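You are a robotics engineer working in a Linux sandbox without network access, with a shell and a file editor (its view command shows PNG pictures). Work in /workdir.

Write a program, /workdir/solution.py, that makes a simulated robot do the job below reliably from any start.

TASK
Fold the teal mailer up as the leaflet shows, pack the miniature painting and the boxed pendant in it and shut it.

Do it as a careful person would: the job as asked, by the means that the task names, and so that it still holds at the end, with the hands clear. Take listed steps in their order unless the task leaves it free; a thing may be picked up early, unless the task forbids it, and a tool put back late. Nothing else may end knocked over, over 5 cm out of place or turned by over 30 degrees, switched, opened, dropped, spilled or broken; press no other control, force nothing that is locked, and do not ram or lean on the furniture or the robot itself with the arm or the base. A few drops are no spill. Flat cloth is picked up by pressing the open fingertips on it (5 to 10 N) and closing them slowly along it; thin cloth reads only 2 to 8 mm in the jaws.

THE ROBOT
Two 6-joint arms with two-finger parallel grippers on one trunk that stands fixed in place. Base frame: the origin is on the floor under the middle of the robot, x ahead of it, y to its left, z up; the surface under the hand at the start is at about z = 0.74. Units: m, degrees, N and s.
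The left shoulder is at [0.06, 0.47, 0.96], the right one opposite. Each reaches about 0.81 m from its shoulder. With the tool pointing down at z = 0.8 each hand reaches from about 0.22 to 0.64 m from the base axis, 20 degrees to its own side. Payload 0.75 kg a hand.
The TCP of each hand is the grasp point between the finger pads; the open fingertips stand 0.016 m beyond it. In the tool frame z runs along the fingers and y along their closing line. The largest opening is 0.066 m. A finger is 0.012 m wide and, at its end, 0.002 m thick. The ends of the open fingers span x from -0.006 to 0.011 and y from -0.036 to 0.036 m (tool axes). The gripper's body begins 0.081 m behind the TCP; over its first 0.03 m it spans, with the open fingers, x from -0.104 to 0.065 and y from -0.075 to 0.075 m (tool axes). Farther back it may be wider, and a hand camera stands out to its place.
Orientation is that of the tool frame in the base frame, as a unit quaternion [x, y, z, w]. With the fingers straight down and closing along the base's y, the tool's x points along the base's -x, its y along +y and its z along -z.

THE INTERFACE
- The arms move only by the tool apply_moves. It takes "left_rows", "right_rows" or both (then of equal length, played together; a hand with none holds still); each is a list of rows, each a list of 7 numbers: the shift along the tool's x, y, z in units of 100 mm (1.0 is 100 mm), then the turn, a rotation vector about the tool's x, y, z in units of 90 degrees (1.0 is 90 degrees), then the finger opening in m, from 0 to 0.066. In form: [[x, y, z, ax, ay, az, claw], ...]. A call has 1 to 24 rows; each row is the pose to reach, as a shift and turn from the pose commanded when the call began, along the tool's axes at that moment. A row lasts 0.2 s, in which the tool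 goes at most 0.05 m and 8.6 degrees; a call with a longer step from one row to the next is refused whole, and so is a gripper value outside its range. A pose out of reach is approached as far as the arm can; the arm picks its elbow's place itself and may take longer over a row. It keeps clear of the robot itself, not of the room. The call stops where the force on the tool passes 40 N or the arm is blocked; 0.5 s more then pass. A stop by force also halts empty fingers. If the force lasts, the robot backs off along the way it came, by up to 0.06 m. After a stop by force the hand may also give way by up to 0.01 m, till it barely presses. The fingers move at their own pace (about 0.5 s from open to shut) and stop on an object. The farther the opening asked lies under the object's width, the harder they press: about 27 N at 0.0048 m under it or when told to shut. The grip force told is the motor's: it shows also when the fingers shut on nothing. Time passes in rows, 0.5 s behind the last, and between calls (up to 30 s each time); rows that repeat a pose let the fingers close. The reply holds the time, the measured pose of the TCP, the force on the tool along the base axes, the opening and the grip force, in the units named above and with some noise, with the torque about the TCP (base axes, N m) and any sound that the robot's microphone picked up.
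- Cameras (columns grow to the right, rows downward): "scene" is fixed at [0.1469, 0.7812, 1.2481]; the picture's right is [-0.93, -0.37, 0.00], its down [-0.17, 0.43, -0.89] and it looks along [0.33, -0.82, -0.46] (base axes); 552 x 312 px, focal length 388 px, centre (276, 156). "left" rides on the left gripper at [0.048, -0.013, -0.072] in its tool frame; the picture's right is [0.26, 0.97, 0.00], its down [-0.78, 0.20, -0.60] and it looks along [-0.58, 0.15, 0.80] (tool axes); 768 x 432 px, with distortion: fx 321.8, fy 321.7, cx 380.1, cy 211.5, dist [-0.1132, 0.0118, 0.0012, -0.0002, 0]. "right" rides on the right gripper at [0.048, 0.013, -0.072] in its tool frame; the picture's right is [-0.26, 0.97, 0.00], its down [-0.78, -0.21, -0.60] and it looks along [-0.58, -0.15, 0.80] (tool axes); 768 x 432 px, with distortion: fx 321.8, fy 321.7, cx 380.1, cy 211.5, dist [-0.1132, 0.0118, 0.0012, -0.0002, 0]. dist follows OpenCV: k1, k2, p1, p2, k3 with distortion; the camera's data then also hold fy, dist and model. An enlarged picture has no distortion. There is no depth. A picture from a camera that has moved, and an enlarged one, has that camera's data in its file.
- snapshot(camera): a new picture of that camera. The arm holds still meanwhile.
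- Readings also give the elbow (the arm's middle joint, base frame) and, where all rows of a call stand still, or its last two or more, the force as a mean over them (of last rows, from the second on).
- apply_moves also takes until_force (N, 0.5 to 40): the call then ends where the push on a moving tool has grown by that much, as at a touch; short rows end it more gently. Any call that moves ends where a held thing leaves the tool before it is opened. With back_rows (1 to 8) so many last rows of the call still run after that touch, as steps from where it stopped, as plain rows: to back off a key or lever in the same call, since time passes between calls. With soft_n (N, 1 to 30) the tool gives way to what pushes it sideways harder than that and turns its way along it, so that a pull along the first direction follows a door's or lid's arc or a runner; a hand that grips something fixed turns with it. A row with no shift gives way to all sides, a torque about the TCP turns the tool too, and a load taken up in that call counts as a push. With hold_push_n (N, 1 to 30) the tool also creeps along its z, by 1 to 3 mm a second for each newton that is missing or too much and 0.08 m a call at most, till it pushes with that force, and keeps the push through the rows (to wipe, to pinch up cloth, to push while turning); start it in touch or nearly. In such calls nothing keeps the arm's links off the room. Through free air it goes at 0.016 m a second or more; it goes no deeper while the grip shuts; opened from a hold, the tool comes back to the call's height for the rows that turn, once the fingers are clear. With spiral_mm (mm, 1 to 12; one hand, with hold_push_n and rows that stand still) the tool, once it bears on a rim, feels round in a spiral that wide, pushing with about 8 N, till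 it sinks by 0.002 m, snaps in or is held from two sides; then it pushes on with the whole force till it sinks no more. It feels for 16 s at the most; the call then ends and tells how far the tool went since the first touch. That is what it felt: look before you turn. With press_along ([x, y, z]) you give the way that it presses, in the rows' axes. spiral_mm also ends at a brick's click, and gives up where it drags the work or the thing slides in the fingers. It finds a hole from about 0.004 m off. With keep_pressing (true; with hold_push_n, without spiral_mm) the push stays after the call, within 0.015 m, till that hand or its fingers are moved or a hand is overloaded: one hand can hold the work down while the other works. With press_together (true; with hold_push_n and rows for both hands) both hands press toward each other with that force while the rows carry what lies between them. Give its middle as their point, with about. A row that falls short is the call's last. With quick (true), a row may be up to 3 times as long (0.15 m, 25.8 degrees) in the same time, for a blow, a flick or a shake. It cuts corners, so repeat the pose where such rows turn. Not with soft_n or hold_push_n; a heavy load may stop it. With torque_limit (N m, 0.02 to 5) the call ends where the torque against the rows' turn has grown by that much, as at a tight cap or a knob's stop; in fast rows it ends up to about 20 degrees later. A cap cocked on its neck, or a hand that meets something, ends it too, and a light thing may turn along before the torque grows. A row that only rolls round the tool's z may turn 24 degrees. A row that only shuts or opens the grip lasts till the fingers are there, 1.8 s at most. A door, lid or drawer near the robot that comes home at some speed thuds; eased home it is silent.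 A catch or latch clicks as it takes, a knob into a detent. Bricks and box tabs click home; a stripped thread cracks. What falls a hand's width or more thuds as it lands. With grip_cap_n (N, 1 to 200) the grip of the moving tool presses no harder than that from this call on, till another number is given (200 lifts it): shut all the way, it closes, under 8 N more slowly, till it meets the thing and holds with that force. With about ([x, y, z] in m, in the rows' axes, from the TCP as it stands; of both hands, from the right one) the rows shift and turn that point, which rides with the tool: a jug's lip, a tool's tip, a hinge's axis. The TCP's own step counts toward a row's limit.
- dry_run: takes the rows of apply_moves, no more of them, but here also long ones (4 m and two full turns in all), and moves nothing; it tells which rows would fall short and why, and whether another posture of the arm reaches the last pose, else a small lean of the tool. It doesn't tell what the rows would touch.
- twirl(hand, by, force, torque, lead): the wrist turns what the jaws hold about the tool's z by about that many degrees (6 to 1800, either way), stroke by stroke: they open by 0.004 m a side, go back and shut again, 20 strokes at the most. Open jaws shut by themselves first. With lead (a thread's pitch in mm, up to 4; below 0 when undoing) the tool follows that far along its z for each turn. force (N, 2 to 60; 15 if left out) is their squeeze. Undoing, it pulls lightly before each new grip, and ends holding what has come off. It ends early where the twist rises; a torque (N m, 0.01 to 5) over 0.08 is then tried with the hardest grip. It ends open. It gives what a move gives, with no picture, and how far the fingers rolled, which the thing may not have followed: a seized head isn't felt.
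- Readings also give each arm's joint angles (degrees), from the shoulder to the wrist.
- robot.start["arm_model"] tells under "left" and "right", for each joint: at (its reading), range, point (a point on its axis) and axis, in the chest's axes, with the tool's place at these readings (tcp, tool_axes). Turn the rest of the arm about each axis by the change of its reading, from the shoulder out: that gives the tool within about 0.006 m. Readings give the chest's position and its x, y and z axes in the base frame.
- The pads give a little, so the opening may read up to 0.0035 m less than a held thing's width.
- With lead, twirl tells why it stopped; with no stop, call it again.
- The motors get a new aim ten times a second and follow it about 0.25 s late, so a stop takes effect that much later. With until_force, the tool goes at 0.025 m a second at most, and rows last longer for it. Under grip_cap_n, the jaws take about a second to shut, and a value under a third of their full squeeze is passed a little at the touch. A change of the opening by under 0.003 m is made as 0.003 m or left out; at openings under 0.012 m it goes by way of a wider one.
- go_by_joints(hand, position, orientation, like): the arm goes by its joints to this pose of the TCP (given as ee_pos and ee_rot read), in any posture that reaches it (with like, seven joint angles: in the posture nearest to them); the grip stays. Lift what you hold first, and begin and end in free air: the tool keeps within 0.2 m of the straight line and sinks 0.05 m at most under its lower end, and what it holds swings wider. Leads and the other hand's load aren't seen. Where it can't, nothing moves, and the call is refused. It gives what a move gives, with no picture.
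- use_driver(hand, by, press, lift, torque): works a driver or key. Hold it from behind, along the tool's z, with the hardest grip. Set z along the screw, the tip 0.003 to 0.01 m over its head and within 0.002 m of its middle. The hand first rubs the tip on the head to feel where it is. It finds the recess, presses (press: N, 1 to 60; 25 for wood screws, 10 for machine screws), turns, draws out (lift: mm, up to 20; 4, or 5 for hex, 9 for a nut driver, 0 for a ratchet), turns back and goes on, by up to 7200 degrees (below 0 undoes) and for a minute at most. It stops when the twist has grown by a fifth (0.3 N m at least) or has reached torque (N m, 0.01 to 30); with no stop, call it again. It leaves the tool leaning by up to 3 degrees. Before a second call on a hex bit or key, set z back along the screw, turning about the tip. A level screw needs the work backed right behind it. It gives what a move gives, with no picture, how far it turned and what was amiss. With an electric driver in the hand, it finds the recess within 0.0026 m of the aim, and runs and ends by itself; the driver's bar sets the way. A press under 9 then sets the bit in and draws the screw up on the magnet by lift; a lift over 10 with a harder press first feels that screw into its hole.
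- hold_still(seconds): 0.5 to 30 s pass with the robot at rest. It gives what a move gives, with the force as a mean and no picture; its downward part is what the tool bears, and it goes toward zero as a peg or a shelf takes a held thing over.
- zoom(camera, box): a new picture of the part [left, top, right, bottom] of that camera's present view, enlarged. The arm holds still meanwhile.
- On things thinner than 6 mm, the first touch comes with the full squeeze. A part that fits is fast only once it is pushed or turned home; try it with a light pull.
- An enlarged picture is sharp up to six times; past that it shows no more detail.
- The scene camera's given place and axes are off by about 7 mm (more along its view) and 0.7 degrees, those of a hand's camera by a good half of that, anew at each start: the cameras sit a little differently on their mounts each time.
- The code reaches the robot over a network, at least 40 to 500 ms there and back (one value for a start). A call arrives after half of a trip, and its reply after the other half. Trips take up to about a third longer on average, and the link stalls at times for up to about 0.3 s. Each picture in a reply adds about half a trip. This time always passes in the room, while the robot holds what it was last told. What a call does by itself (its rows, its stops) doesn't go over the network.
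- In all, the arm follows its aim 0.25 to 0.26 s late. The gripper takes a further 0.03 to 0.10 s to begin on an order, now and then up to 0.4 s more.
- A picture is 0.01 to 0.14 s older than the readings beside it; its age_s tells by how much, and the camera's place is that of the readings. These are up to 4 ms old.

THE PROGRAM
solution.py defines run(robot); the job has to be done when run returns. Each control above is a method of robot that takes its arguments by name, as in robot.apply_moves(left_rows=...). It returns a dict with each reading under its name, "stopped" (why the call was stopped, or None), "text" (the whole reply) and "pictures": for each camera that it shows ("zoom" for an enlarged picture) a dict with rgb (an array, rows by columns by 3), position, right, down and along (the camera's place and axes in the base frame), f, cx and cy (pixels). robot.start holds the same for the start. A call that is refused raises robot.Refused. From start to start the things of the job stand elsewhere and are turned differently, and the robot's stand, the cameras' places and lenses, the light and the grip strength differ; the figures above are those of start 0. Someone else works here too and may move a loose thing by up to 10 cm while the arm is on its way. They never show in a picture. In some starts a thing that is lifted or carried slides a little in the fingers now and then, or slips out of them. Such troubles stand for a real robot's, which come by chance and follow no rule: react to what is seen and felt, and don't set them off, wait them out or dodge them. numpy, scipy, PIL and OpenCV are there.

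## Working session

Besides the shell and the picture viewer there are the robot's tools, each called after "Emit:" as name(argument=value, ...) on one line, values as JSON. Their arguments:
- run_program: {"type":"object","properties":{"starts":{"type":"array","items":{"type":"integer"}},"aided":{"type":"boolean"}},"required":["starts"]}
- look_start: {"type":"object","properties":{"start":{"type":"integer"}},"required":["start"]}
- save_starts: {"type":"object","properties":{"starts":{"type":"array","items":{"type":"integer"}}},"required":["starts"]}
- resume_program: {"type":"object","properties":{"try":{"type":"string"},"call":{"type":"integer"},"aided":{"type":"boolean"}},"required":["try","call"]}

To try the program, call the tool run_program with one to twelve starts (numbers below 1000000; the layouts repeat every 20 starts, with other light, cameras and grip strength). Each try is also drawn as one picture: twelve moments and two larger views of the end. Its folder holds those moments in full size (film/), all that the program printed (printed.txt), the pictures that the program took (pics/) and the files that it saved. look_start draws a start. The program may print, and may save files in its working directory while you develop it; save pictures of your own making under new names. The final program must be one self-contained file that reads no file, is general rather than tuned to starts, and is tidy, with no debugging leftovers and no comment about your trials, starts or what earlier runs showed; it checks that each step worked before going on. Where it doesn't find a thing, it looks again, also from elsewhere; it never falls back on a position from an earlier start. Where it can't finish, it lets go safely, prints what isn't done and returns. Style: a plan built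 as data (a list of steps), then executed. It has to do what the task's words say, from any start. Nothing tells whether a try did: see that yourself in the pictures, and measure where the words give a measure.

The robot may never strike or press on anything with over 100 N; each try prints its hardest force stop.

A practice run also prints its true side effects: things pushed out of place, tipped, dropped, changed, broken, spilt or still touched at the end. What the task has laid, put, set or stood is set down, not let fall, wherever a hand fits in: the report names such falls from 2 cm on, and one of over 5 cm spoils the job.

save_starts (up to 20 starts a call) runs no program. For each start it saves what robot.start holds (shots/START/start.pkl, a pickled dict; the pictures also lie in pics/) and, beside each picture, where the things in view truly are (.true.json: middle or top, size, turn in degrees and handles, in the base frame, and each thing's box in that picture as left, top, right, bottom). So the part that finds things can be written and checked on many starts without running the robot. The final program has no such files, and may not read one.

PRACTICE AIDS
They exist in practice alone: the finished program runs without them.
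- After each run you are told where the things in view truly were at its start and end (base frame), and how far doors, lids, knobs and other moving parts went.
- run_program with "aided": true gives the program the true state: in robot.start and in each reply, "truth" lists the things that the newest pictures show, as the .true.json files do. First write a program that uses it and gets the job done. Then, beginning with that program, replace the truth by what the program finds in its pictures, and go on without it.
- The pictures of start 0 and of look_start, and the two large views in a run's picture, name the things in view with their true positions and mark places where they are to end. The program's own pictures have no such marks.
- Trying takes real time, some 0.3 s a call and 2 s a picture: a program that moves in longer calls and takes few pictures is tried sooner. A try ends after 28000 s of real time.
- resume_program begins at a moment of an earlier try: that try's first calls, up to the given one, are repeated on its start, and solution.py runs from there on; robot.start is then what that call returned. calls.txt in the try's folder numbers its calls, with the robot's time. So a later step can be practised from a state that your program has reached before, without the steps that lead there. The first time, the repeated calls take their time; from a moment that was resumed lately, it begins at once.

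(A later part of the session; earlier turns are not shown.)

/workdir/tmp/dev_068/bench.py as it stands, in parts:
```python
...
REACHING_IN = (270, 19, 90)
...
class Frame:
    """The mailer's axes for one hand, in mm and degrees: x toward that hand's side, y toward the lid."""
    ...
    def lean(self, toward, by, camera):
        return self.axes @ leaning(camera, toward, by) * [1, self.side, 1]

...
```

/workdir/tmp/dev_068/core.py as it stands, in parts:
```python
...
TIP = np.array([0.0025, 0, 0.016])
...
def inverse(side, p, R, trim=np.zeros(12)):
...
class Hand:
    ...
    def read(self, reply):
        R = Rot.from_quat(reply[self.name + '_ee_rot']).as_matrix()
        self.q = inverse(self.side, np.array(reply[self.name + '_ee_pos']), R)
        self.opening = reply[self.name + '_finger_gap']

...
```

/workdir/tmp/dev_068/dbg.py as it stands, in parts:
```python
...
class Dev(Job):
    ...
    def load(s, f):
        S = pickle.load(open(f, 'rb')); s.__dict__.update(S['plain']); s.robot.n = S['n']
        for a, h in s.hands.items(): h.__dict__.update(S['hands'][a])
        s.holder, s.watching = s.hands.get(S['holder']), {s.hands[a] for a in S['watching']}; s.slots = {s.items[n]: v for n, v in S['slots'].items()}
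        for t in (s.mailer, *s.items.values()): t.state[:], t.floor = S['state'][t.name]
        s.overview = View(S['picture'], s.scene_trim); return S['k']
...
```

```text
truly, at the start (base frame, m): teal mailer middle [0.388, 0.093, 0.741], turned -28.0 degrees; miniature painting middle [0.324, 0.375, 0.748], turned -91.0 degrees; teal mailer inside top [0.39, 0.097, 0.743], turned -28.0 degrees; boxed pendant middle [0.356, -0.238, 0.749], turned -117.0 degrees; teal mailer front wall middle [0.35, 0.022, 0.741], turned to 0.0 degrees (shut 90.0, open 0.0); teal mailer right front ear middle [0.445, -0.028, 0.741], turned to -0.0 degrees (shut 90.0, open 0.0); teal mailer left front ear middle [0.256, 0.074, 0.741], turned to -0.0 degrees (shut 90.0, open 0.0); teal mailer right outer wall middle [0.492, 0.038, 0.741], turned to -0.0 degrees (shut 90.0, open 0.0); teal mailer right wall top middle [0.521, 0.022, 0.741], turned to -0.0 degrees (shut 90.0, open 0.0); teal mailer left outer wall middle [0.284, 0.149, 0.741], turned to -0.0 degrees (shut 90.0, open 0.0); teal mailer right inner wall middle [0.549, 0.007, 0.741], turned to -0.0 degrees (shut 90.0, open 0.0); teal mailer left back ear middle [0.331, 0.214, 0.741], turned to 0.0 degrees (shut 90.0, open 0.0); teal mailer left lid wing middle [0.377, 0.281, 0.741], turned to 0.0 degrees (shut 90.0, open 0.0); teal mailer back wall middle [0.426, 0.165, 0.741], turned to -0.0 degrees (shut 90.0, open 0.0); teal mailer left wall top middle [0.255, 0.164, 0.741], turned to -0.0 degrees (shut 90.0, open 0.0); teal mailer right back ear middle [0.52, 0.113, 0.741], turned to 0.0 degrees (shut 90.0, open 0.0)
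truly, at the end (base frame, m): teal mailer middle [0.35, 0.0, 0.741], turned -90.0 degrees; teal mailer right wall top middle [0.349, -0.085, 0.801], turned to 89.8 degrees (shut 90.0, open 0.0); teal mailer left wall top middle [0.35, 0.085, 0.801], turned to 89.1 degrees (shut 90.0, open 0.0); teal mailer right outer wall middle [0.349, -0.089, 0.771], turned to 89.5 degrees (shut 90.0, open 0.0); teal mailer left outer wall middle [0.35, 0.088, 0.771], turned to 89.5 degrees (shut 90.0, open 0.0); teal mailer right inner wall middle [0.349, -0.082, 0.772], turned to 89.5 degrees (shut 90.0, open 0.0); teal mailer right lid wing middle [0.35, -0.075, 0.777], turned to 94.5 degrees (shut 90.0, open 0.0); teal mailer left inner wall middle [0.35, 0.081, 0.772], turned to 90.2 degrees (shut 90.0, open 0.0); teal mailer left lid wing middle [0.351, 0.075, 0.777], turned to 94.4 degrees (shut 90.0, open 0.0); teal mailer lid middle [0.35, 0.0, 0.798], turned to 91.4 degrees (shut 90.0, open 0.0); teal mailer front wall middle [0.298, 0.0, 0.771], turned to 89.2 degrees (shut 90.0, open 0.0); teal mailer tuck flap middle [0.301, 0.0, 0.77], turned to 88.1 degrees (shut 90.0, open 0.0); teal mailer back wall middle [0.4, -0.001, 0.771], turned to 91.2 degrees (shut 90.0, open 0.0)
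truly, parts that move: teal mailer front wall turns from 90 (shut) to 0 (open) degrees: 0 at the start, 0 to 142 on the way, 89.2 at the end; teal mailer right front ear turns from 90 (shut) to 0 (open) degrees: -0 at the start, -14.9 to 157.4 on the way, 89.4 at the end; teal mailer left front ear turns from 90 (shut) to 0 (open) degrees: -0 at the start, -14.9 to 160.2 on the way, 89.4 at the end; teal mailer right outer wall turns from 90 (shut) to 0 (open) degrees: -0 at the start, -0.1 to 90.5 on the way, 89.5 at the end; teal mailer right wall top turns from 90 (shut) to 0 (open) degrees: -0 at the start, -0 to 98.3 on the way, 89.8 at the end; teal mailer left outer wall turns from 90 (shut) to 0 (open) degrees: -0 at the start, -0.1 to 92.3 on the way, 89.5 at the end; teal mailer right inner wall turns from 90 (shut) to 0 (open) degrees: -0 at the start, -0.1 to 109 on the way, 89.5 at the end; teal mailer left back ear turns from 90 (shut) to 0 (open) degrees: 0 at the start, -9 to 152.5 on the way, 89.5 at the end
step 29, 1228 s, real 1604 s; lay the mailer straight x3 True

start 55: the program ran to its end; ended at 1164 s after 659 calls; force stops 0; side effects: none; picture: runs/068_start55/film.png
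truly, at the start (base frame, m): teal mailer middle [0.371, 0.002, 0.741], turned -114.0 degrees; miniature painting middle [0.406, 0.273, 0.748], turned -76.0 degrees; teal mailer inside top [0.374, 0.0, 0.743], turned -114.0 degrees; boxed pendant middle [0.386, -0.361, 0.749], turned -99.0 degrees; teal mailer right back ear middle [0.399, -0.129, 0.741], turned to 0.0 degrees (shut 90.0, open 0.0); teal mailer right lid wing middle [0.476, -0.154, 0.741], turned to 0.0 degrees (shut 90.0, open 0.0); teal mailer right wall top middle [0.309, -0.136, 0.741], turned to -0.0 degrees (shut 90.0, open 0.0); teal mailer right inner wall middle [0.295, -0.165, 0.741], turned to -0.0 degrees (shut 90.0, open 0.0); teal mailer right outer wall middle [0.322, -0.106, 0.741], turned to -0.0 degrees (shut 90.0, open 0.0); teal mailer left front ear middle [0.343, 0.132, 0.741], turned to -0.0 degrees (shut 90.0, open 0.0); teal mailer left outer wall middle [0.419, 0.109, 0.741], turned to -0.0 degrees (shut 90.0, open 0.0); teal mailer front wall middle [0.297, 0.035, 0.741], turned to 0.0 degrees (shut 90.0, open 0.0); teal mailer left wall top middle [0.433, 0.139, 0.741], turned to -0.0 degrees (shut 90.0, open 0.0); teal mailer back wall middle [0.445, -0.032, 0.741], turned to -0.0 degrees (shut 90.0, open 0.0); teal mailer lid middle [0.517, -0.064, 0.741], turned to -0.0 degrees (shut 90.0, open 0.0); teal mailer left inner wall middle [0.446, 0.168, 0.741], turned to -0.0 degrees (shut 90.0, open 0.0)
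truly, at the end (base frame, m): teal mailer middle [0.331, -0.003, 0.741], turned -89.0 degrees; teal mailer right wall top middle [0.333, -0.088, 0.8], turned to 90.7 degrees (shut 90.0, open 0.0); teal mailer left wall top middle [0.33, 0.083, 0.801], turned to 90.1 degrees (shut 90.0, open 0.0); teal mailer right outer wall middle [0.333, -0.091, 0.771], turned to 89.5 degrees (shut 90.0, open 0.0); teal mailer right inner wall middle [0.333, -0.084, 0.772], turned to 88.6 degrees (shut 90.0, open 0.0); teal mailer right lid wing middle [0.334, -0.078, 0.777], turned to 94.6 degrees (shut 90.0, open 0.0); teal mailer left outer wall middle [0.33, 0.086, 0.771], turned to 89.5 degrees (shut 90.0, open 0.0); teal mailer left inner wall middle [0.33, 0.079, 0.772], turned to 89.2 degrees (shut 90.0, open 0.0); teal mailer left lid wing middle [0.331, 0.073, 0.777], turned to 94.4 degrees (shut 90.0, open 0.0); teal mailer lid middle [0.332, -0.003, 0.798], turned to 91.5 degrees (shut 90.0, open 0.0); teal mailer front wall middle [0.279, -0.004, 0.771], turned to 89.3 degrees (shut 90.0, open 0.0); teal mailer tuck flap middle [0.282, -0.003, 0.77], turned to 88.1 degrees (shut 90.0, open 0.0); teal mailer back wall middle [0.382, -0.002, 0.771], turned to 91.2 degrees (shut 90.0, open 0.0)
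truly, parts that move: teal mailer right back ear turns from 90 (shut) to 0 (open) degrees: 0 at the start, -4.1 to 155.7 on the way, 89.5 at the end; teal mailer right lid wing turns from 90 (shut) to 0 (open) degrees: 0 at the start, -0.1 to 172 on the way, 94.6 at the end; teal mailer right wall top turns from 90 (shut) to 0 (open) degrees: -0 at the start, -0 to 98.4 on the way, 90.7 at the end; teal mailer right inner wall turns from 90 (shut) to 0 (open) degrees: -0 at the start, -0.1 to 110 on the way, 88.6 at the end; teal mailer right outer wall turns from 90 (shut) to 0 (open) degrees: -0 at the start, -0.1 to 90.5 on the way, 89.5 at the end; teal mailer left front ear turns from 90 (shut) to 0 (open) degrees: -0 at the start, -23.7 to 158.5 on the way, 89.4 at the end; teal mailer left outer wall turns from 90 (shut) to 0 (open) degrees: -0 at the start, -0.1 to 91.2 on the way, 89.5 at the end; teal mailer front wall turns from 90 (shut) to 0 (open) degrees: 0 at the start, 0 to 144.9 on the way, 89.3 at the end
step 29, 1164 s, real 1591 s; shut the lid: the right hand is held up | shut the lid x2 True

start 58: the program ran to its end; ended at 1214 s after 698 calls; force stops 0; side effects: none; picture: runs/068_start58/film.png
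truly, at the start (base frame, m): teal mailer middle [0.396, -0.176, 0.741], turned -100.0 degrees; miniature painting middle [0.389, 0.217, 0.748], turned -91.0 degrees; teal mailer inside top [0.4, -0.177, 0.743], turned -100.0 degrees; boxed pendant middle [0.338, -0.437, 0.749], turned -67.0 degrees; teal mailer left inner wall middle [0.428, 0.004, 0.741], turned to -0.0 degrees (shut 90.0, open 0.0); teal mailer left front ear middle [0.337, -0.057, 0.741], turned to -0.0 degrees (shut 90.0, open 0.0); teal mailer left wall top middle [0.423, -0.028, 0.741], turned to -0.0 degrees (shut 90.0, open 0.0); teal mailer left outer wall middle [0.417, -0.06, 0.741], turned to -0.0 degrees (shut 90.0, open 0.0); teal mailer right inner wall middle [0.364, -0.356, 0.741], turned to -0.0 degrees (shut 90.0, open 0.0); teal mailer right wall top middle [0.369, -0.325, 0.741], turned to -0.0 degrees (shut 90.0, open 0.0); teal mailer right outer wall middle [0.375, -0.293, 0.741], turned to -0.0 degrees (shut 90.0, open 0.0); teal mailer right front ear middle [0.299, -0.268, 0.741], turned to -0.0 degrees (shut 90.0, open 0.0); teal mailer left back ear middle [0.493, -0.085, 0.741], turned to 0.0 degrees (shut 90.0, open 0.0); teal mailer right back ear middle [0.455, -0.296, 0.741], turned to 0.0 degrees (shut 90.0, open 0.0); teal mailer front wall middle [0.316, -0.162, 0.741], turned to 0.0 degrees (shut 90.0, open 0.0); teal mailer back wall middle [0.476, -0.191, 0.741], turned to -0.0 degrees (shut 90.0, open 0.0)
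truly, at the end (base frame, m): teal mailer left wall top middle [0.368, 0.086, 0.801], turned to 89.6 degrees (shut 90.0, open 0.0); teal mailer right wall top middle [0.357, -0.084, 0.8], turned to 91.3 degrees (shut 90.0, open 0.0); teal mailer left front ear middle [0.338, 0.088, 0.77], turned to 89.4 degrees (shut 90.0, open 0.0); teal mailer right outer wall middle [0.357, -0.088, 0.771], turned to 89.5 degrees (shut 90.0, open 0.0); teal mailer left outer wall middle [0.368, 0.089, 0.771], turned to 89.5 degrees (shut 90.0, open 0.0); teal mailer left inner wall middle [0.367, 0.082, 0.772], turned to 89.7 degrees (shut 90.0, open 0.0); teal mailer right inner wall middle [0.358, -0.08, 0.772], turned to 88.0 degrees (shut 90.0, open 0.0); teal mailer left lid wing middle [0.368, 0.076, 0.777], turned to 93.6 degrees (shut 90.0, open 0.0); teal mailer right lid wing middle [0.359, -0.074, 0.777], turned to 94.4 degrees (shut 90.0, open 0.0); teal mailer lid middle [0.363, 0.001, 0.798], turned to 91.5 degrees (shut 90.0, open 0.0); teal mailer front wall middle [0.311, 0.004, 0.771], turned to 89.3 degrees (shut 90.0, open 0.0); teal mailer tuck flap middle [0.314, 0.004, 0.77], turned to 88.1 degrees (shut 90.0, open 0.0); teal mailer back wall middle [0.413, -0.002, 0.771], turned to 91.2 degrees (shut 90.0, open 0.0)
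truly, parts that move: teal mailer left inner wall turns from 90 (shut) to 0 (open) degrees: -0 at the start, -0 to 109 on the way, 89.7 at the end; teal mailer left front ear turns from 90 (shut) to 0 (open) degrees: -0 at the start, -17.6 to 160.2 on the way, 89.4 at the end; teal mailer left wall top turns from 90 (shut) to 0 (open) degrees: -0 at the start, -0.2 to 91.9 on the way, 89.6 at the end; teal mailer left outer wall turns from 90 (shut) to 0 (open) degrees: -0 at the start, -0.1 to 91.8 on the way, 89.5 at the end; teal mailer right inner wall turns from 90 (shut) to 0 (open) degrees: -0 at the start, -0.1 to 109.1 on the way, 88 at the end; teal mailer right wall top turns from 90 (shut) to 0 (open) degrees: -0 at the start, -0 to 98.4 on the way, 91.3 at the end; teal mailer right outer wall turns from 90 (shut) to 0 (open) degrees: -0 at the start, -0.1 to 90.5 on the way, 89.5 at the end; teal mailer right front ear turns from 90 (shut) to 0 (open) degrees: -0 at the start, -17.6 to 155.1 on the way, 89.4 at the end
step 29, 1214 s, real 1675 s; fold the left front ear in: a pose was out of reach | fold the left front ear in: a pose was out of reach | fold the left front ear in x3 True

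start 59: the program ran to its end; ended at 1590 s after 790 calls; force stops 2, the hardest at 40 N; side effects: none; picture: runs/068_start59/film.png
truly, at the start (base frame, m): teal mailer middle [0.341, -0.128, 0.741], turned -63.0 degrees; miniature painting middle [0.376, 0.237, 0.748], turned -84.0 degrees; teal mailer inside top [0.345, -0.126, 0.743], turned -63.0 degrees; boxed pendant middle [0.34, -0.381, 0.749], turned -93.0 degrees; teal mailer left back ear middle [0.364, 0.004, 0.741], turned to 0.0 degrees (shut 90.0, open 0.0); teal mailer left wall top middle [0.273, 0.007, 0.741], turned to -0.0 degrees (shut 90.0, open 0.0); teal mailer left inner wall middle [0.258, 0.036, 0.741], turned to -0.0 degrees (shut 90.0, open 0.0); teal mailer left outer wall middle [0.288, -0.022, 0.741], turned to -0.0 degrees (shut 90.0, open 0.0); teal mailer left lid wing middle [0.44, 0.033, 0.741], turned to 0.0 degrees (shut 90.0, open 0.0); teal mailer back wall middle [0.413, -0.091, 0.741], turned to -0.0 degrees (shut 90.0, open 0.0); teal mailer left front ear middle [0.222, -0.068, 0.741], turned to -0.0 degrees (shut 90.0, open 0.0); teal mailer lid middle [0.484, -0.055, 0.741], turned to -0.0 degrees (shut 90.0, open 0.0); teal mailer right front ear middle [0.319, -0.259, 0.741], turned to -0.0 degrees (shut 90.0, open 0.0); teal mailer right inner wall middle [0.424, -0.291, 0.741], turned to -0.0 degrees (shut 90.0, open 0.0); teal mailer right wall top middle [0.409, -0.262, 0.741], turned to -0.0 degrees (shut 90.0, open 0.0); teal mailer tuck flap middle [0.552, -0.021, 0.741], turned to -0.0 degrees (shut 90.0, open 0.0)
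truly, at the end (base frame, m): teal mailer middle [0.373, 0.001, 0.741], turned -91.0 degrees; miniature painting middle [0.376, 0.035, 0.751], turned -94.0 degrees; boxed pendant middle [0.432, -0.463, 0.749], turned -89.0 degrees; teal mailer left lid wing middle [0.404, 0.076, 0.85], turned to 95.2 degrees (shut 90.0, open 0.0); teal mailer right lid wing middle [0.401, -0.074, 0.85], turned to 95.5 degrees (shut 90.0, open 0.0); teal mailer left wall top middle [0.375, 0.087, 0.801], turned to 89.9 degrees (shut 90.0, open 0.0); teal mailer right wall top middle [0.371, -0.084, 0.8], turned to 91.0 degrees (shut 90.0, open 0.0); teal mailer right outer wall middle [0.371, -0.087, 0.771], turned to 89.5 degrees (shut 90.0, open 0.0); teal mailer left outer wall middle [0.375, 0.09, 0.771], turned to 89.5 degrees (shut 90.0, open 0.0); teal mailer right inner wall middle [0.371, -0.08, 0.772], turned to 88.3 degrees (shut 90.0, open 0.0); teal mailer left inner wall middle [0.375, 0.083, 0.772], turned to 89.4 degrees (shut 90.0, open 0.0); teal mailer right back ear middle [0.4, -0.084, 0.77], turned to 89.4 degrees (shut 90.0, open 0.0); teal mailer left back ear middle [0.404, 0.086, 0.77], turned to 89.4 degrees (shut 90.0, open 0.0); teal mailer tuck flap middle [0.422, 0.0, 0.926], turned to -0.0 degrees (shut 90.0, open 0.0); teal mailer lid middle [0.424, 0.0, 0.85], turned to 1.4 degrees (shut 90.0, open 0.0); teal mailer front wall middle [0.321, 0.003, 0.771], turned to 89.6 degrees (shut 90.0, open 0.0)
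truly, parts that move: teal mailer left back ear turns from 90 (shut) to 0 (open) degrees: 0 at the start, -9.3 to 163.4 on the way, 89.4 at the end; teal mailer left wall top turns from 90 (shut) to 0 (open) degrees: -0 at the start, -0 to 102.5 on the way, 89.9 at the end; teal mailer left inner wall turns from 90 (shut) to 0 (open) degrees: -0 at the start, -0.1 to 111.6 on the way, 89.4 at the end; teal mailer left outer wall turns from 90 (shut) to 0 (open) degrees: -0 at the start, -0.1 to 92.8 on the way, 89.5 at the end; teal mailer left lid wing turns from 90 (shut) to 0 (open) degrees: 0 at the start, 0 to 172 on the way, 95.2 at the end; teal mailer back wall turns from 90 (shut) to 0 (open) degrees: -0 at the start, -0 to 91.3 on the way, 89.7 at the end; teal mailer left front ear turns from 90 (shut) to 0 (open) degrees: -0 at the start, -20.1 to 155.1 on the way, 89.4 at the end; teal mailer lid turns from 90 (shut) to 0 (open) degrees: -0 at the start, -1.2 to 15.1 on the way, 1.4 at the end
step 27, 1588 s, real 2158 s; move the boxed pendant out of the way: the boxed pendant slipped out of the fingers | roll the left side in: stopped in row 2 (left hand): the force on the tool passed its limit at 40 N (the readi | roll the left side in: stopped in row 2 (left hand): the force on the tool passed its limit at 40 N (the readi | roll the left side in x3 True | pack the miniature painting x2 True | pack the boxed pendant: the boxed pendant is not under the hand | pack the boxed pendant: a pose was out of reach | pack the boxed pendant: a pose was out of reach
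```

```bash
cd /workdir; grep -n 'ITEM boxed\|TROUBLE\|STEP\|PLACES' runs/068_start59/log.txt | cut -c1-190 | sed 's/array//' | grep -v 'STEP.* x[01] ' | head -50
```

```text
10:  24    56 ITEM boxed pendant True ['125/130', '3/3', '102/106', '0/0', '103/106'] [ 338.1 -382.8   -3.5] (([ 340., -381.,  749.]), -93.0, 0)
11:  24    56 PLACES 1 0.202 {'flat': ([355.,   0., -90.]), 'home': array([360.,   0., -90.])}
32:  50    92 ITEM boxed pendant True ['101/129'] [ 337.8 -377.3   -3.5] (([ 340., -381.,  749.]), -93.0, 0)
35:  53    99 ITEM boxed pendant True ['96/97', '111/113'] [ 338.  -381.2   -3.6] (([ 340., -381.,  749.]), -93.0, 0)
37:  56   101 ITEM boxed pendant True ['90/92', '95/98'] [ 338.4 -381.2   -3.6] (([ 340., -381.,  749.]), -93.0, 0)
44:  61   111 TROUBLE move the boxed pendant out of the way: the boxed pendant slipped out of the fingers
50:  69   121 ITEM boxed pendant True ['26/98'] [ 457.9 -361.8    0.7] (([ 458., -370.,  749.]), -89.0, 0)
263: 310   676 ITEM boxed pendant True ['26/104'] [ 458.  -361.8    0.8] (([ 458., -370.,  749.]), -89.0, 0)
314: 358   774 TROUBLE roll the left side in: stopped in row 2 (left hand): the force on the tool passed its limit at 40 N (the readings are from after the stop); the commanded pose is now t
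364: 414   888 TROUBLE roll the left side in: stopped in row 2 (left hand): the force on the tool passed its limit at 40 N (the readings are from after the stop); the commanded pose is now t
433: 500  1075 STEP 20 roll the left side in True x3 [363 2 -90] bw=88 fw=88 lbe=89 lfe=89 liw=88 low=90 lwt=91 l=3 rbe=92 rfe=94
592: 685  1407 STEP 26 pack the miniature painting True x2 [373 1 -91] bw=90 fw=90 lbe=89 lfe=89 liw=89 llw=95 low=90 lwt=90 rbe=89 rfe=89 riw=88 rlw=96 row=90 rwt=91
593: 686  1407 ITEM boxed pendant True ['26/104'] [ 458.  -361.9    0.7] (([ 458., -370.,  749.]), -89.0, 0)
596: 690  1418 ITEM boxed pendant True ['83/101', '102/105'] [ 455.6 -370.7    0.7] (([ 458., -370.,  749.]), -89.0, 0)
598: 693  1420 ITEM boxed pendant False ['0/102', '0/85'] [ 455.6 -370.7    0.7] (([ 432., -463.,  749.]), -89.0, 0)
599: 693  1420 TROUBLE pack the boxed pendant: the boxed pendant is not under the hand
605: 702  1435 ITEM boxed pendant True ['65/65'] [ 428.3 -463.7    1. ] (([ 432., -463.,  749.]), -89.0, 0)
608: 706  1445 ITEM boxed pendant True ['100/100', '66/66'] [ 428.6 -465.     0.9] (([ 432., -463.,  749.]), -89.0, 0)
611: 707  1447 TROUBLE pack the boxed pendant: a pose was out of reach
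617: 716  1460 ITEM boxed pendant True ['65/66'] [ 428.2 -463.9    1. ] (([ 432., -463.,  749.]), -89.0, 0)
620: 720  1469 ITEM boxed pendant True ['83/94', '66/66'] [ 428.5 -464.7    1. ] (([ 432., -463.,  749.]), -89.0, 0)
623: 721  1471 TROUBLE pack the boxed pendant: a pose was out of reach
629: 730  1484 ITEM boxed pendant True ['65/66'] [ 428.2 -463.9    1. ] (([ 432., -463.,  749.]), -89.0, 0)
632: 734  1494 ITEM boxed pendant True ['99/99', '65/66'] [ 428.6 -464.8    1. ] (([ 432., -463.,  749.]), -89.0, 0)
634: 737  1497 ITEM boxed pendant True ['75/88', '43/43'] [ 428.3 -465.     1. ] (([ 432., -463.,  749.]), -89.0, 0)
638: 739  1500 TROUBLE pack the boxed pendant: a pose was out of reach
644: 748  1513 ITEM boxed pendant True ['65/66'] [ 428.2 -463.9    1. ] (([ 432., -463.,  749.]), -89.0, 0)
647: 752  1522 ITEM boxed pendant True ['82/95', '66/66'] [ 428.6 -465.1    1. ] (([ 432., -463.,  749.]), -89.0, 0)
650: 753  1525 TROUBLE pack the boxed pendant: a pose was out of reach
656: 762  1537 ITEM boxed pendant True ['65/66'] [ 428.1 -464.     1. ] (([ 432., -463.,  749.]), -89.0, 0)
659: 766  1547 ITEM boxed pendant True ['93/94', '66/66'] [ 428.4 -464.9    1. ] (([ 432., -463.,  749.]), -89.0, 0)
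662: 767  1550 TROUBLE pack the boxed pendant: a pose was out of reach
668: 776  1562 ITEM boxed pendant True ['65/66'] [ 428.2 -463.9    1. ] (([ 432., -463.,  749.]), -89.0, 0)
671: 780  1573 ITEM boxed pendant True ['80/95', '66/66'] [ 428.4 -464.8    1. ] (([ 432., -463.,  749.]), -89.0, 0)
674: 781  1575 TROUBLE pack the boxed pendant: a pose was out of reach
680: 790  1588 ITEM boxed pendant True ['65/66'] [ 428.2 -464.     1. ] (([ 432., -463.,  749.]), -89.0, 0)
681: 790  1588 STEP 27 pack the boxed pendant False x7 [373 1 -91] bw=90 fw=90 lbe=89 lfe=89 liw=89 llw=95 low=90 lwt=90 rbe=89 rfe=89 riw=88 rlw=96 row=90 rwt=91
```

```bash
cd /workdir && sed -n '/ACT pack the boxed/,$p' runs/068_start59/log.txt | cut -c1-170 | head -40
```

```text
 686  1407 ACT pack the boxed pendant
 688  1418   mv  r [369.  96. 110.] e[-4.2  1.5 -1.2] g66 [373 1 -91] 
 690  1418 ITEM boxed pendant True ['83/101', '102/105'] [ 455.6 -370.7    0.7] (array([ 458., -370.,  749.]), -89.0, 0)
 691  1420   mv  r [369.  94.  45.] e[-0.5 -1.1 -0.4] g66 [373 1 -91] 
 693  1420 ITEM boxed pendant False ['0/102', '0/85'] [ 455.6 -370.7    0.7] (array([ 432., -463.,  749.]), -89.0, 0)
 693  1420 TROUBLE pack the boxed pendant: the boxed pendant is not under the hand
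 694  1423   mv  r [368.  93.  45.] e[-0.7 -1.7 -0.4] g66 [373 1 -91] 
 695  1424   mv  r [368.  93.  45.] e[-0.9 -1.3 -0. ] g66 [373 1 -91] 
 696  1426   mv  r [369.  71. 111.] e[-1.  -2.4 -1.9] g66 [373 1 -91] 
 698  1435   mv  r [202. -47. 170.] e[ 0.1  1.2 -1.9] g66 [373 1 -91] 
 701  1435 LOOK True ['163/173', '263/277', '233/253'] [372.6   0.7 -91.8]  off [-0.4 -0.3 -0.8] llw 99/95
 702  1435 ITEM boxed pendant True ['65/65'] [ 428.3 -463.7    1. ] (array([ 432., -463.,  749.]), -89.0, 0)
 702  1435 ACT pack the boxed pendant
 704  1445   mv  r [462.  70. 110.] e[-2.2 -1.5 -0.5] g66 [373 1 -91] 
 706  1445 ITEM boxed pendant True ['100/100', '66/66'] [ 428.6 -465.     0.9] (array([ 432., -463.,  749.]), -89.0, 0)
 707  1447 NOTE ['right hand out of reach, approached as far as the arm can: row 1 (row 1: joint 6 at its end (1 is at the shoulder); short by 0.009 m and 1.0 degrees)']
 707  1447   mv  r [462.  72.  96.] e[0. 0. 0.] g66 [373 1 -91] 
 707  1447 TROUBLE pack the boxed pendant: a pose was out of reach
 708  1448   mv  r [462.  72.  96.] e[ 1.1 -2.8 -3. ] g66 [373 1 -91] 
 709  1449   mv  r [462.  72.  96.] e[ 1.2 -3.2 -3.5] g66 [373 1 -91] 
 710  1451   mv  r [463.  49. 162.] e[-0.  -3.2 -5.4] g66 [373 1 -91] 
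 712  1460   mv  r [202. -46. 170.] e[  6.1 -16.2 -13. ] g66 [373 1 -91] 
 715  1460 LOOK True ['163/171', '261/272', '239/259'] [373.    1.1 -91.8]  off [-0.   0.1 -0.8] llw 99/95 rlw 98/96
 716  1460 ITEM boxed pendant True ['65/66'] [ 428.2 -463.9    1. ] (array([ 432., -463.,  749.]), -89.0, 0)
 716  1460 ACT pack the boxed pendant
 718  1469   mv  r [464.  70. 110.] e[-1.  -2.1 -1.6] g66 [373 1 -91] 
 720  1469 ITEM boxed pendant True ['83/94', '66/66'] [ 428.5 -464.7    1. ] (array([ 432., -463.,  749.]), -89.0, 0)
 721  1471 NOTE ['right hand out of reach, approached as far as the arm can: row 1 (row 1: joint 6 at its end (1 is at the shoulder); short by 0.024 m and 2.0 degrees)']
 721  1471   mv  r [463.  68. 109.] e[0. 0. 0.] g66 [373 1 -91] 
 721  1471 TROUBLE pack the boxed pendant: a pose was out of reach
 722  1472   mv  r [463.  68. 109.] e[ 0.9 -0.2 -3.7] g66 [373 1 -91] 
 723  1474   mv  r [463.  68. 109.] e[ 1.3 -0.1 -3.8] g66 [373 1 -91] 
 724  1476   mv  r [464.  46. 175.] e[-2.4  2.5 -3. ] g66 [373 1 -91] 
 726  1484   mv  r [203. -47. 170.] e[ 5.8 -7.1 -8.9] g66 [373 1 -91] 
 729  1484 LOOK True ['163/173', '240/256', '230/252'] [372.8   0.7 -91.8]  off [-0.2 -0.3 -0.8] llw 99/95 rlw 98/96
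 730  1484 ITEM boxed pendant True ['65/66'] [ 428.2 -463.9    1. ] (array([ 432., -463.,  749.]), -89.0, 0)
 730  1484 ACT pack the boxed pendant
 732  1494   mv  r [463.  70. 110.] e[-3.7 -1.2 -1.6] g66 [373 1 -91] 
 734  1494 ITEM boxed pendant True ['99/99', '65/66'] [ 428.6 -464.8    1. ] (array([ 432., -463.,  749.]), -89.0, 0)
 735  1497   mv  r [464.  70.  45.] e[-0.2 -1.2  0. ] g66 [373 1 -91] 
```

```bash
cd /workdir && python3 - <<'E'
import pickle,glob,numpy as np
s=pickle.load(open(glob.glob('shots/*/start.pkl')[0],'rb'))
for j in s['arm_model']['right']['joints'] if 'joints' in s['arm_model']['right'] else s['arm_model']['right']: print(j if not isinstance(j,dict) else j['range'],end=' ')
print()
exec(open('dev/core.py').read()); exec(open('dev/see.py').read()); exec(open('dev/bench.py').read())
R=Frame(type('M',(),dict(yaw=-90))(),1).lean(*REACHING_IN)
for x in (.30,.35,.39,.43,.48,.52):
    o=[]
    for y in (-.2,-.28,-.37,-.46,-.52):
        try: o.append(str(np.degrees(inverse(1,np.array([x,y,.74+.11])-R@TIP,R)).round().astype(int)[[1,2,3,4,5]]))
        except Trouble: o.append('--')
    print(x,*o)
E
grep -n 'out of reach' runs/06[48]_*/log.txt | grep NOTE | cut -c1-230 | grep -v start59; sed -n '/ACT move the boxed/,/STEP 3/p' runs/068_start59/log.txt | cut -c1-170 | sed 's/array//'
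```

```text
at range point axis slides tcp tool_axes 
0.3 [   6  125  -25   41 -104] [  -4  138  -25   35 -112] [ -14  149  -20   30 -133] [ -20  154   -2   27 -175] [-19 153  12  28 154]
0.35 [  11  119  -23   41 -113] [   2  131  -22   34 -122] [  -6  141  -16   29 -142] [ -10  145   -2   26 -176] [ -9 144   9  27 159]
0.39 [  15  112  -21   41 -119] [   7  124  -20   35 -129] [   0  134  -14   29 -148] [  -3  137   -2   27 -176] [ -2 137   8  27 163]
0.43 [  19  105  -19   43 -125] [  12  117  -17   36 -135] [   6  126  -12   31 -152] [   3  129   -1   28 -177] [  4 128   6  29 165]
0.48 [  25   95  -16   45 -132] [  18  107  -14   39 -141] [  13  115   -9   34 -157] [  11  118   -1   32 -178] [ 11 118   5  32 168]
0.52 [  31   86  -14   48 -137] [  24   98  -12   42 -146] [  19  106   -8   37 -160] [  17  109   -1   35 -178] [ 17 108   4  36 170]
runs/068_start58/log.txt:252: 304   569 NOTE ["left hand out of reach, approached as far as the arm can: row 1 (row 1: the arm would meet the robot's body; short by 0.032 m and 2.0 degrees)"]
runs/068_start58/log.txt:272: 327   607 NOTE ["left hand out of reach, approached as far as the arm can: row 1 (row 1: the arm would meet the robot's body; short by 0.033 m and 2.0 degrees)"]
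  50    92 ACT move the boxed pendant out of the way
  51    99   mv  r [ 227. -115.  110.] e[-0.2  1.6  2.3] g66 [341 -128 -63] 
  53    99 ITEM boxed pendant True ['96/97', '111/113'] [ 338.  -381.2   -3.6] (([ 340., -381.,  749.]), -93.0, 0)
  54   101   mv  r [ 226. -115.   45.] e[ 0.2  1.4 -0.6] g66 [341 -128 -63] 
  56   101 ITEM boxed pendant True ['90/92', '95/98'] [ 338.4 -381.2   -3.6] (([ 340., -381.,  749.]), -93.0, 0)
  57   104   mv  r [ 226. -114.   30.] e[ 0.1  0.8 -0.1] g66 [341 -128 -63] 
  58   105   mv  r [ 226. -114.    6.] e[-0.2 -0.6 -0.2] g66 [341 -128 -63] 
  59   107   mv  r [ 226. -114.    6.] e[-0.2 -0.1 -0.7] g51 [341 -128 -63] 
  60   108   mv  r [ 226. -114.   18.] e[-1.2 -3.1 -1.2] g51 [341 -128 -63] 
  61   111 NOTE ['stopped in row 5 (right hand): the held thing left the tool; the commanded pose is now the measured one']
  61   111   mv  r [270.  -3.  19.] e[0. 0. 0.] g32 [341 -128 -63] 
  61   111 TROUBLE move the boxed pendant out of the way: the boxed pendant slipped out of the fingers
  62   113   mv  r [270.  -3.  19.] e[ 0.1  0.  -0. ] g12 [341 -128 -63] 
  63   114   mv  r [270.  -3.  19.] e[0.6 0.1 0.2] g62 [341 -128 -63] 
  64   117   mv  r [270.  -3. 100.] e[ 0.1 -2.  -0.1] g62 [341 -128 -63] 
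  65   121   mv  r [ 56. -50. 170.] e[ 2.1  0.3 -2.9] g65 [341 -128 -63] 
  68   121 LOOK True ['300/307', '250/265', '210/216'] [ 340.2 -127.8  -63.6]  off [-0.8  0.2 -0.6]
  69   121 ITEM boxed pendant True ['26/98'] [ 457.9 -361.8    0.7] (([ 458., -370.,  749.]), -89.0, 0)
  69   121 STEP 3 move the boxed pendant out of the way True x1 [341 -128 -63] 
```

```bash
cd /workdir && python3 - <<'E'
import pickle,glob,numpy as np
s=pickle.load(open(glob.glob('shots/*/start.pkl')[0],'rb'))
print(s['arm_model']['right']['range'],s['arm_model']['left']['range'])
E
grep -n 'ACT fold the left front' -A5 runs/068_start58/log.txt | cut -c1-150 | head -40;  grep CAL runs/068_start58/log.txt | cut -c1-300; grep 'PLACES\|STEP 1[125]' runs/068_start58/log.txt | cut -c1-130
```

```text
[[-175.0, 175.0], [-104.0, 70.0], [0.0, 0.0], [2.0, 178.0], [-175.0, 175.0], [-105.0, 126.0], [-175.0, 175.0]] [[-175.0, 175.0], [-104.0, 70.0], [0.0, 0.0], [2.0, 178.0], [-175.0, 175.0], [-105.0, 126.0], [-175.0, 175.0]]
249: 301   561 ACT fold the left front ear in
250- 302   566   mv  l [200.  -0. 110.] e[1.3 3.6 1. ] g0 [360 1 -89] 
251- 303   568   mv  l [163. -83.  46.] e[ 0.4  1.7 -0.2] g0 [360 1 -89] 
252- 304   569 NOTE ["left hand out of reach, approached as far as the arm can: row 1 (row 1: the arm would meet the robot's body; short by 0.032 m an
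253- 304   569   mv  l [164. -81.  45.] e[0. 0. 0.] g0 [360 1 -89] 
254- 304   569 TROUBLE fold the left front ear in: a pose was out of reach
--
262: 314   585 ACT fold the left front ear in
263- 316   593   mv  r [190. -22. 130.] e[-2.3  0.9 -0.6] g0 [360 1 -89] 
264- 317   595   mv  r [ 56. -24.  90.] e[ 1.9 -0.6  1.5] g0 [360 1 -89] 
265- 319   595 LOOK True ['207/217', '191/198'] [355.7   2.1 -88.6]  off [-4.3  1.1  0.4]
266- 320   596   mv  r [ 46. -10.  12.] e[1.1 3.1 0.3] g0 [360 1 -89] 
267- 321   597   mv  r [ 46. -10.   3.] e[-2.4  3.1  0.7] g0 [360 1 -89] 
--
282: 337   623 ACT fold the left front ear in
283- 339   631   mv  r [190. -22. 130.] e[-0.4 -1.1 -0.4] g0 [361 2 -89] 
284- 340   633   mv  r [ 56. -24.  90.] e[ 0.5 -0.4  0.2] g0 [361 2 -89] 
285- 342   633 LOOK True ['204/214', '186/192'] [356.2   3.3 -88.7]  off [-4.8  1.3  0.3]
286- 343   634   mv  r [ 46. -10.  12.] e[2.  1.7 3.2] g0 [361 2 -89] 
287- 344   635   mv  r [ 46. -10.   3.] e[0.3 2.3 0.4] g0 [361 2 -89] 
  22    36 CAL True ['139/141', '247/252', '185/185', '218/227', '198/209', '143/154', '127/127', '145/146', '264/272', '240/249', '231/234'] [array([ 0.7, -0. , -0.1, -1.6,  2.6, -1.6]), array([-0. , -0.1,  0. ,  1.2,  0.2,  3.3])]
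  25    51 PLACES -1 0.2 {'flat': array([355.,   0., -90.]), 'home': array([360.,   0., -90.])}
 240   435 STEP 11 draw the mailer to the middle True x0 [359 1 -89] bw=82 fw=84 lfe=-6 rfe=-6
 240   435 STEP 12 firm up the back wall True x0 [359 1 -89] bw=82 fw=84 lfe=-6 rfe=-6
 301   561 STEP 15 fold the left back ear in True x1 [360 1 -89] bw=71 fw=76 lbe=94 lfe=-6 rbe=90 rfe=91
```

```bash
cd /workdir && for s in 51 52; do sed -n '/ACT roll the right/,/STEP 22/p' runs/068_start$s/log.txt | cut -c1-165 | sed 's/^ *//; s/  */ /g' | awk '/ACT/{n++} n==1' | tail -n +4 | head -34; echo; done
```

```text
410 948 mv r [224. -4. 6.] e[-0.5 -0.2 -0. ] g0 [364 4 -90] 
411 950 mv r [207. -4. 6.] e[ 3.5 -1.6 -0.3] g0 f[-1. -0. 0.] [364 4 -90] 
412 951 mv r [203. -4. 19.] e[ 1.4 -1.4 1. ] g0 f[-2. -0. 1.] [364 4 -89] riw=27 rwt=5
413 952 mv r [195. -4. 38.] e[-0. -1.7 0.6] g0 f[-2. -0. 1.] [364 4 -89] riw=30 row=7 rwt=7
414 954 mv r [174. -4. 70.] e[-1.4 -2.5 -0.6] g0 f[-2. -0. 1.] [364 4 -89] riw=34 row=21 rwt=10
415 956 mv r [142. -4. 90.] e[-0.1 -2.1 -0.3] g0 f[-2. -0. 1.] [364 4 -89] riw=40 row=38 rwt=13
416 958 mv r [115. -4. 90.] e[-1.3 -3.2 1. ] g22 f[-2. -0. 1.] [364 4 -89] riw=30 row=65 rwt=8
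417 959 mv r [94. -4. 81.] e[-0.9 -1.9 1.4] g22 f[-2. -0. 1.] r15.1 n4.8 [364 4 -89] riw=26 row=84 rwt=6
418 961 mv r [87. -4. 72.] e[-0.3 -2.5 1.8] g22 f[-2. 0. -1.] r4.8 n3.8 [364 4 -89] row=90 rwt=9
419 962 mv r [85. -4. 72.] e[ 0.5 -2.6 0.6] g22 f[-6. -0. -6.] r4.5 n3.3 [364 4 -89] riw=30 rwt=12
420 964 mv r [79. -4. 71.] e[ 0.9 -2.4 -2.3] g23 f[-4. 0. -9.] r3.8 n2.0 [364 4 -89] riw=34 rwt=38
421 966 mv r [74. -4. 66.] e[ 4.2 -2.4 -6. ] g20 f[-0. 0. -9.] r3.2 n0.2 [364 4 -89] riw=31 rwt=81
422 968 mv r [69. -4. 62.] e[ 6.2 -2. -5.7] g23 f[ 2. -0. -8.] r9.9 n0.4 [364 4 -89] riw=33 row=87 rwt=91
423 969 mv r [65. -4. 55.] e[ 7. -1.1 -4.9] g27 f[ 3. -0. -5.] [364 4 -89] rbe=89 rfe=89 riw=36 rwt=98
424 971 mv r [58. -7. 42.] e[ 6.5 1.9 -1.1] g34 f[ 2. 0. -3.] [364 4 -89] riw=40
425 975 mv l [190. -22. 130.] e[-0.6 -2.8 -2.5] g0 [364 4 -89] 
427 983 mv l [195. -47. 170.] e[-1.2 -1. -1.2] g64 [364 4 -89] 
428 985 mv r [55. -7. 27.] e[ 3.9 0.6 -0.1] g34 f[ 2. 0. -1.] [364 4 -89] riw=49
429 986 mv r [56. -7. 17.] e[4. 0.8 0.7] g34 f[ 1. 0. -0.] [364 2 -89] riw=53
430 988 mv r [90. -4. 11.] e[2.8 1.7 6.3] g8 [368 -1 -89] riw=109 rwt=71
431 990 mv r [93. -2. 11.] e[ 0.7 -0. 5.9] g8 f[ 0. 0. -10.] [368 -2 -89 TILT 1] 
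432 992 mv r [93. -2. 11.] e[0.5 0. 6. ] g8 f[ 0. 0. -17.] [368 -2 -89 TILT 1] 
433 994 mv r [93. -2. 11.] e[ 1.3 -0.1 6. ] g8 [368 -3 -89 TILT 1] 
434 996 mv r [95. -3. 17.] e[ 3. -1.1 0.1] g66 [368 -11 -88] riw=77 row=87 rwt=68
435 999 mv r [ 98. -15. 110.] e[ 5.1 -1.6 -1.9] g66 [368 -2 -89] riw=61 row=51 rwt=57
437 1006 mv r [265. -50. 170.] e[ 2.6 -0. -0.4] g66 [368 -2 -89] 
440 1006 LOOK True ['116/159', '267/276', '197/240'] [371.4 -1.8 -88.8] row=50 rwt=60 riw=57 off [3.4 0.2 0.3] rfe 94/88 rwt 60/57 riw 57/61
440 1006 SUB front
442 1018 mv l [190. -22. 130.] e[ 0.3 -1.1 0.4] g0 [368 -2 -89] 
443 1020 mv l [ 56. -24. 90.] e[0.6 0.6 0.2] g0 [368 -2 -89] 
445 1020 LOOK True ['115/154', '197/242'] [371.8 -0.4 -88.8] off [3.8 1.6 0.2] rfe 94/88 riw 57/61
446 1023 mv l [ 46. -10. 12.] e[-0.2 1.6 0.8] g0 [368 -2 -89] 
447 1025 mv l [ 46. -10. 3.] e[-1.8 2.6 2.5] g0 [368 -2 -89] 
448 1027 mv l [ 46. -10. 3.] e[-1.7 2.4 1.2] g0 f[ 0. 0. -22.] [368 -2 -89] 

411 942 mv r [224. -4. 6.] e[ 0.9 0.7 -0.1] g0 [371 10 -90] 
412 944 mv r [207. -4. 6.] e[ 4.6 0.8 -1.3] g0 f[-1. 0. 0.] [371 10 -89] 
413 945 mv r [203. -4. 19.] e[3.2 1. 1.6] g0 f[-2. 0. 1.] [371 10 -89] riw=20 rwt=8
414 946 mv r [195. -4. 38.] e[0.6 0.8 3.2] g0 f[-2. 0. 1.] [371 10 -89] riw=26 row=6 rwt=12
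415 948 mv r [174. -4. 70.] e[-2.1 -2.3 3. ] g0 f[-2. 0. 1.] [371 10 -89] riw=30 row=21 rwt=15
416 950 mv r [142. -4. 90.] e[-0.6 -2.7 2.2] g0 f[-2. 0. 1.] [371 10 -89] riw=37 row=36 rwt=18
417 952 mv r [115. -4. 90.] e[-2.3 -3.4 0.3] g22 f[-2. 0. 1.] [371 10 -89] riw=25 row=66 rwt=11
418 953 mv r [94. -4. 81.] e[-1.7 -2.1 1.7] g22 f[-2. 0. 1.] r16.0 n3.6 [371 10 -89] riw=21 row=83 rwt=9
419 955 mv r [87. -4. 72.] e[-1.5 -3.4 2.3] g22 f[-2. -0. -1.] r6.0 n2.8 [371 10 -89] riw=19 row=90
420 956 mv r [85. -4. 72.] e[-1.4 -3.2 1.3] g22 f[-6. 0. -6.] r6.2 n2.5 [371 10 -89] riw=25 rwt=16
421 958 mv r [79. -4. 71.] e[ 0. -3.3 -1.2] g23 f[-4. 0. -9.] r5.4 n2.0 [371 10 -89] riw=29 rwt=36
422 960 mv r [74. -4. 66.] e[ 3. -3.3 -4.4] g20 f[-0. 0. -9.] r4.0 n1.2 [371 10 -89] riw=26 rwt=77
423 961 mv r [69. -4. 62.] e[ 5.6 -3. -4.5] g23 f[ 2. 0. -8.] r6.2 n1.5 [371 10 -89] rwt=99
424 963 mv r [65. -4. 55.] e[ 5.4 -1.2 -3.5] g27 f[ 3. 0. -5.] [371 10 -89] riw=33
425 964 mv r [58. -7. 42.] e[ 4.7 0.5 -0.3] g33 f[ 2. 0. -3.] [371 10 -89] riw=40
426 968 mv l [190. -22. 130.] e[ 2.6 -0.3 -1.9] g0 [371 10 -89] 
428 976 mv l [191. -43. 170.] e[ 1. 1. -1.3] g64 [371 10 -89] 
429 978 mv r [55. -7. 27.] e[4.1 0.1 0.4] g36 f[ 2. -0. -1.] [371 10 -89] riw=49
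430 980 mv r [56. -7. 17.] e[3.9 1.4 0.6] g34 f[ 1. -0. -0.] [371 7 -89] riw=54
431 981 mv r [90. -4. 11.] e[-0.6 1.1 7.3] g8 [375 6 -89] riw=110 rwt=70
432 983 mv r [89. -3. 12.] e[ 0.9 -0.6 5.8] g8 f[ 0. 0. -10.] [374 6 -89] 
433 985 mv r [90. -3. 12.] e[ 0.2 -0.3 5.6] g8 f[ 0. 0. -17.] [374 5 -89] 
434 987 mv r [90. -3. 12.] e[0.5 0.3 5.9] g8 [374 5 -89] 
435 989 mv r [91. -3. 18.] e[ 2.7 -1.3 1.1] g66 [374 5 -89] rwt=70
436 992 mv r [ 98. -15. 110.] e[ 2.5 -3.1 -1.8] g66 [374 5 -89] 
438 1000 mv r [269. -43. 170.] e[ 1.2 -2.1 -0.2] g66 [374 5 -89] 
441 1000 LOOK True ['276/305', '262/272', '266/276'] [367.1 2.9 -89.8] row=92 rwt=69 riw=80 off [-6.9 -2.1 -0.8] rfe 95/90
442 1006 mv r [110. -30. 100.] e[ 0.7 -0.7 -0.6] g0 [374 5 -89] 
443 1008 mv r [83. -5. 76.] e[2.3 1.5 0.6] g0 [374 5 -89] 
444 1010 mv r [83. -4. 64.] e[-0.3 1.6 1.2] g0 [374 5 -89] 
445 1012 mv r [83. -4. 64.] e[-0.4 1.1 0.3] g0 f[ 0. 0. -16.] [374 5 -89] 
446 1014 mv r [120. -40. 110.] e[-2. -1.9 0.2] g0 [373 2 -90] 
447 1019 mv r [203. -48. 170.] e[-2.5 -2.1 -1.3] g66 [373 2 -90] 
450 1019 LOOK True ['266/309', '263/273', '223/234'] [365.3 -0. -90.8] off [-7.7 -2. -0.8] rfe 95/90 rbe 94/90 rwt 67/70 riw 79/108
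```

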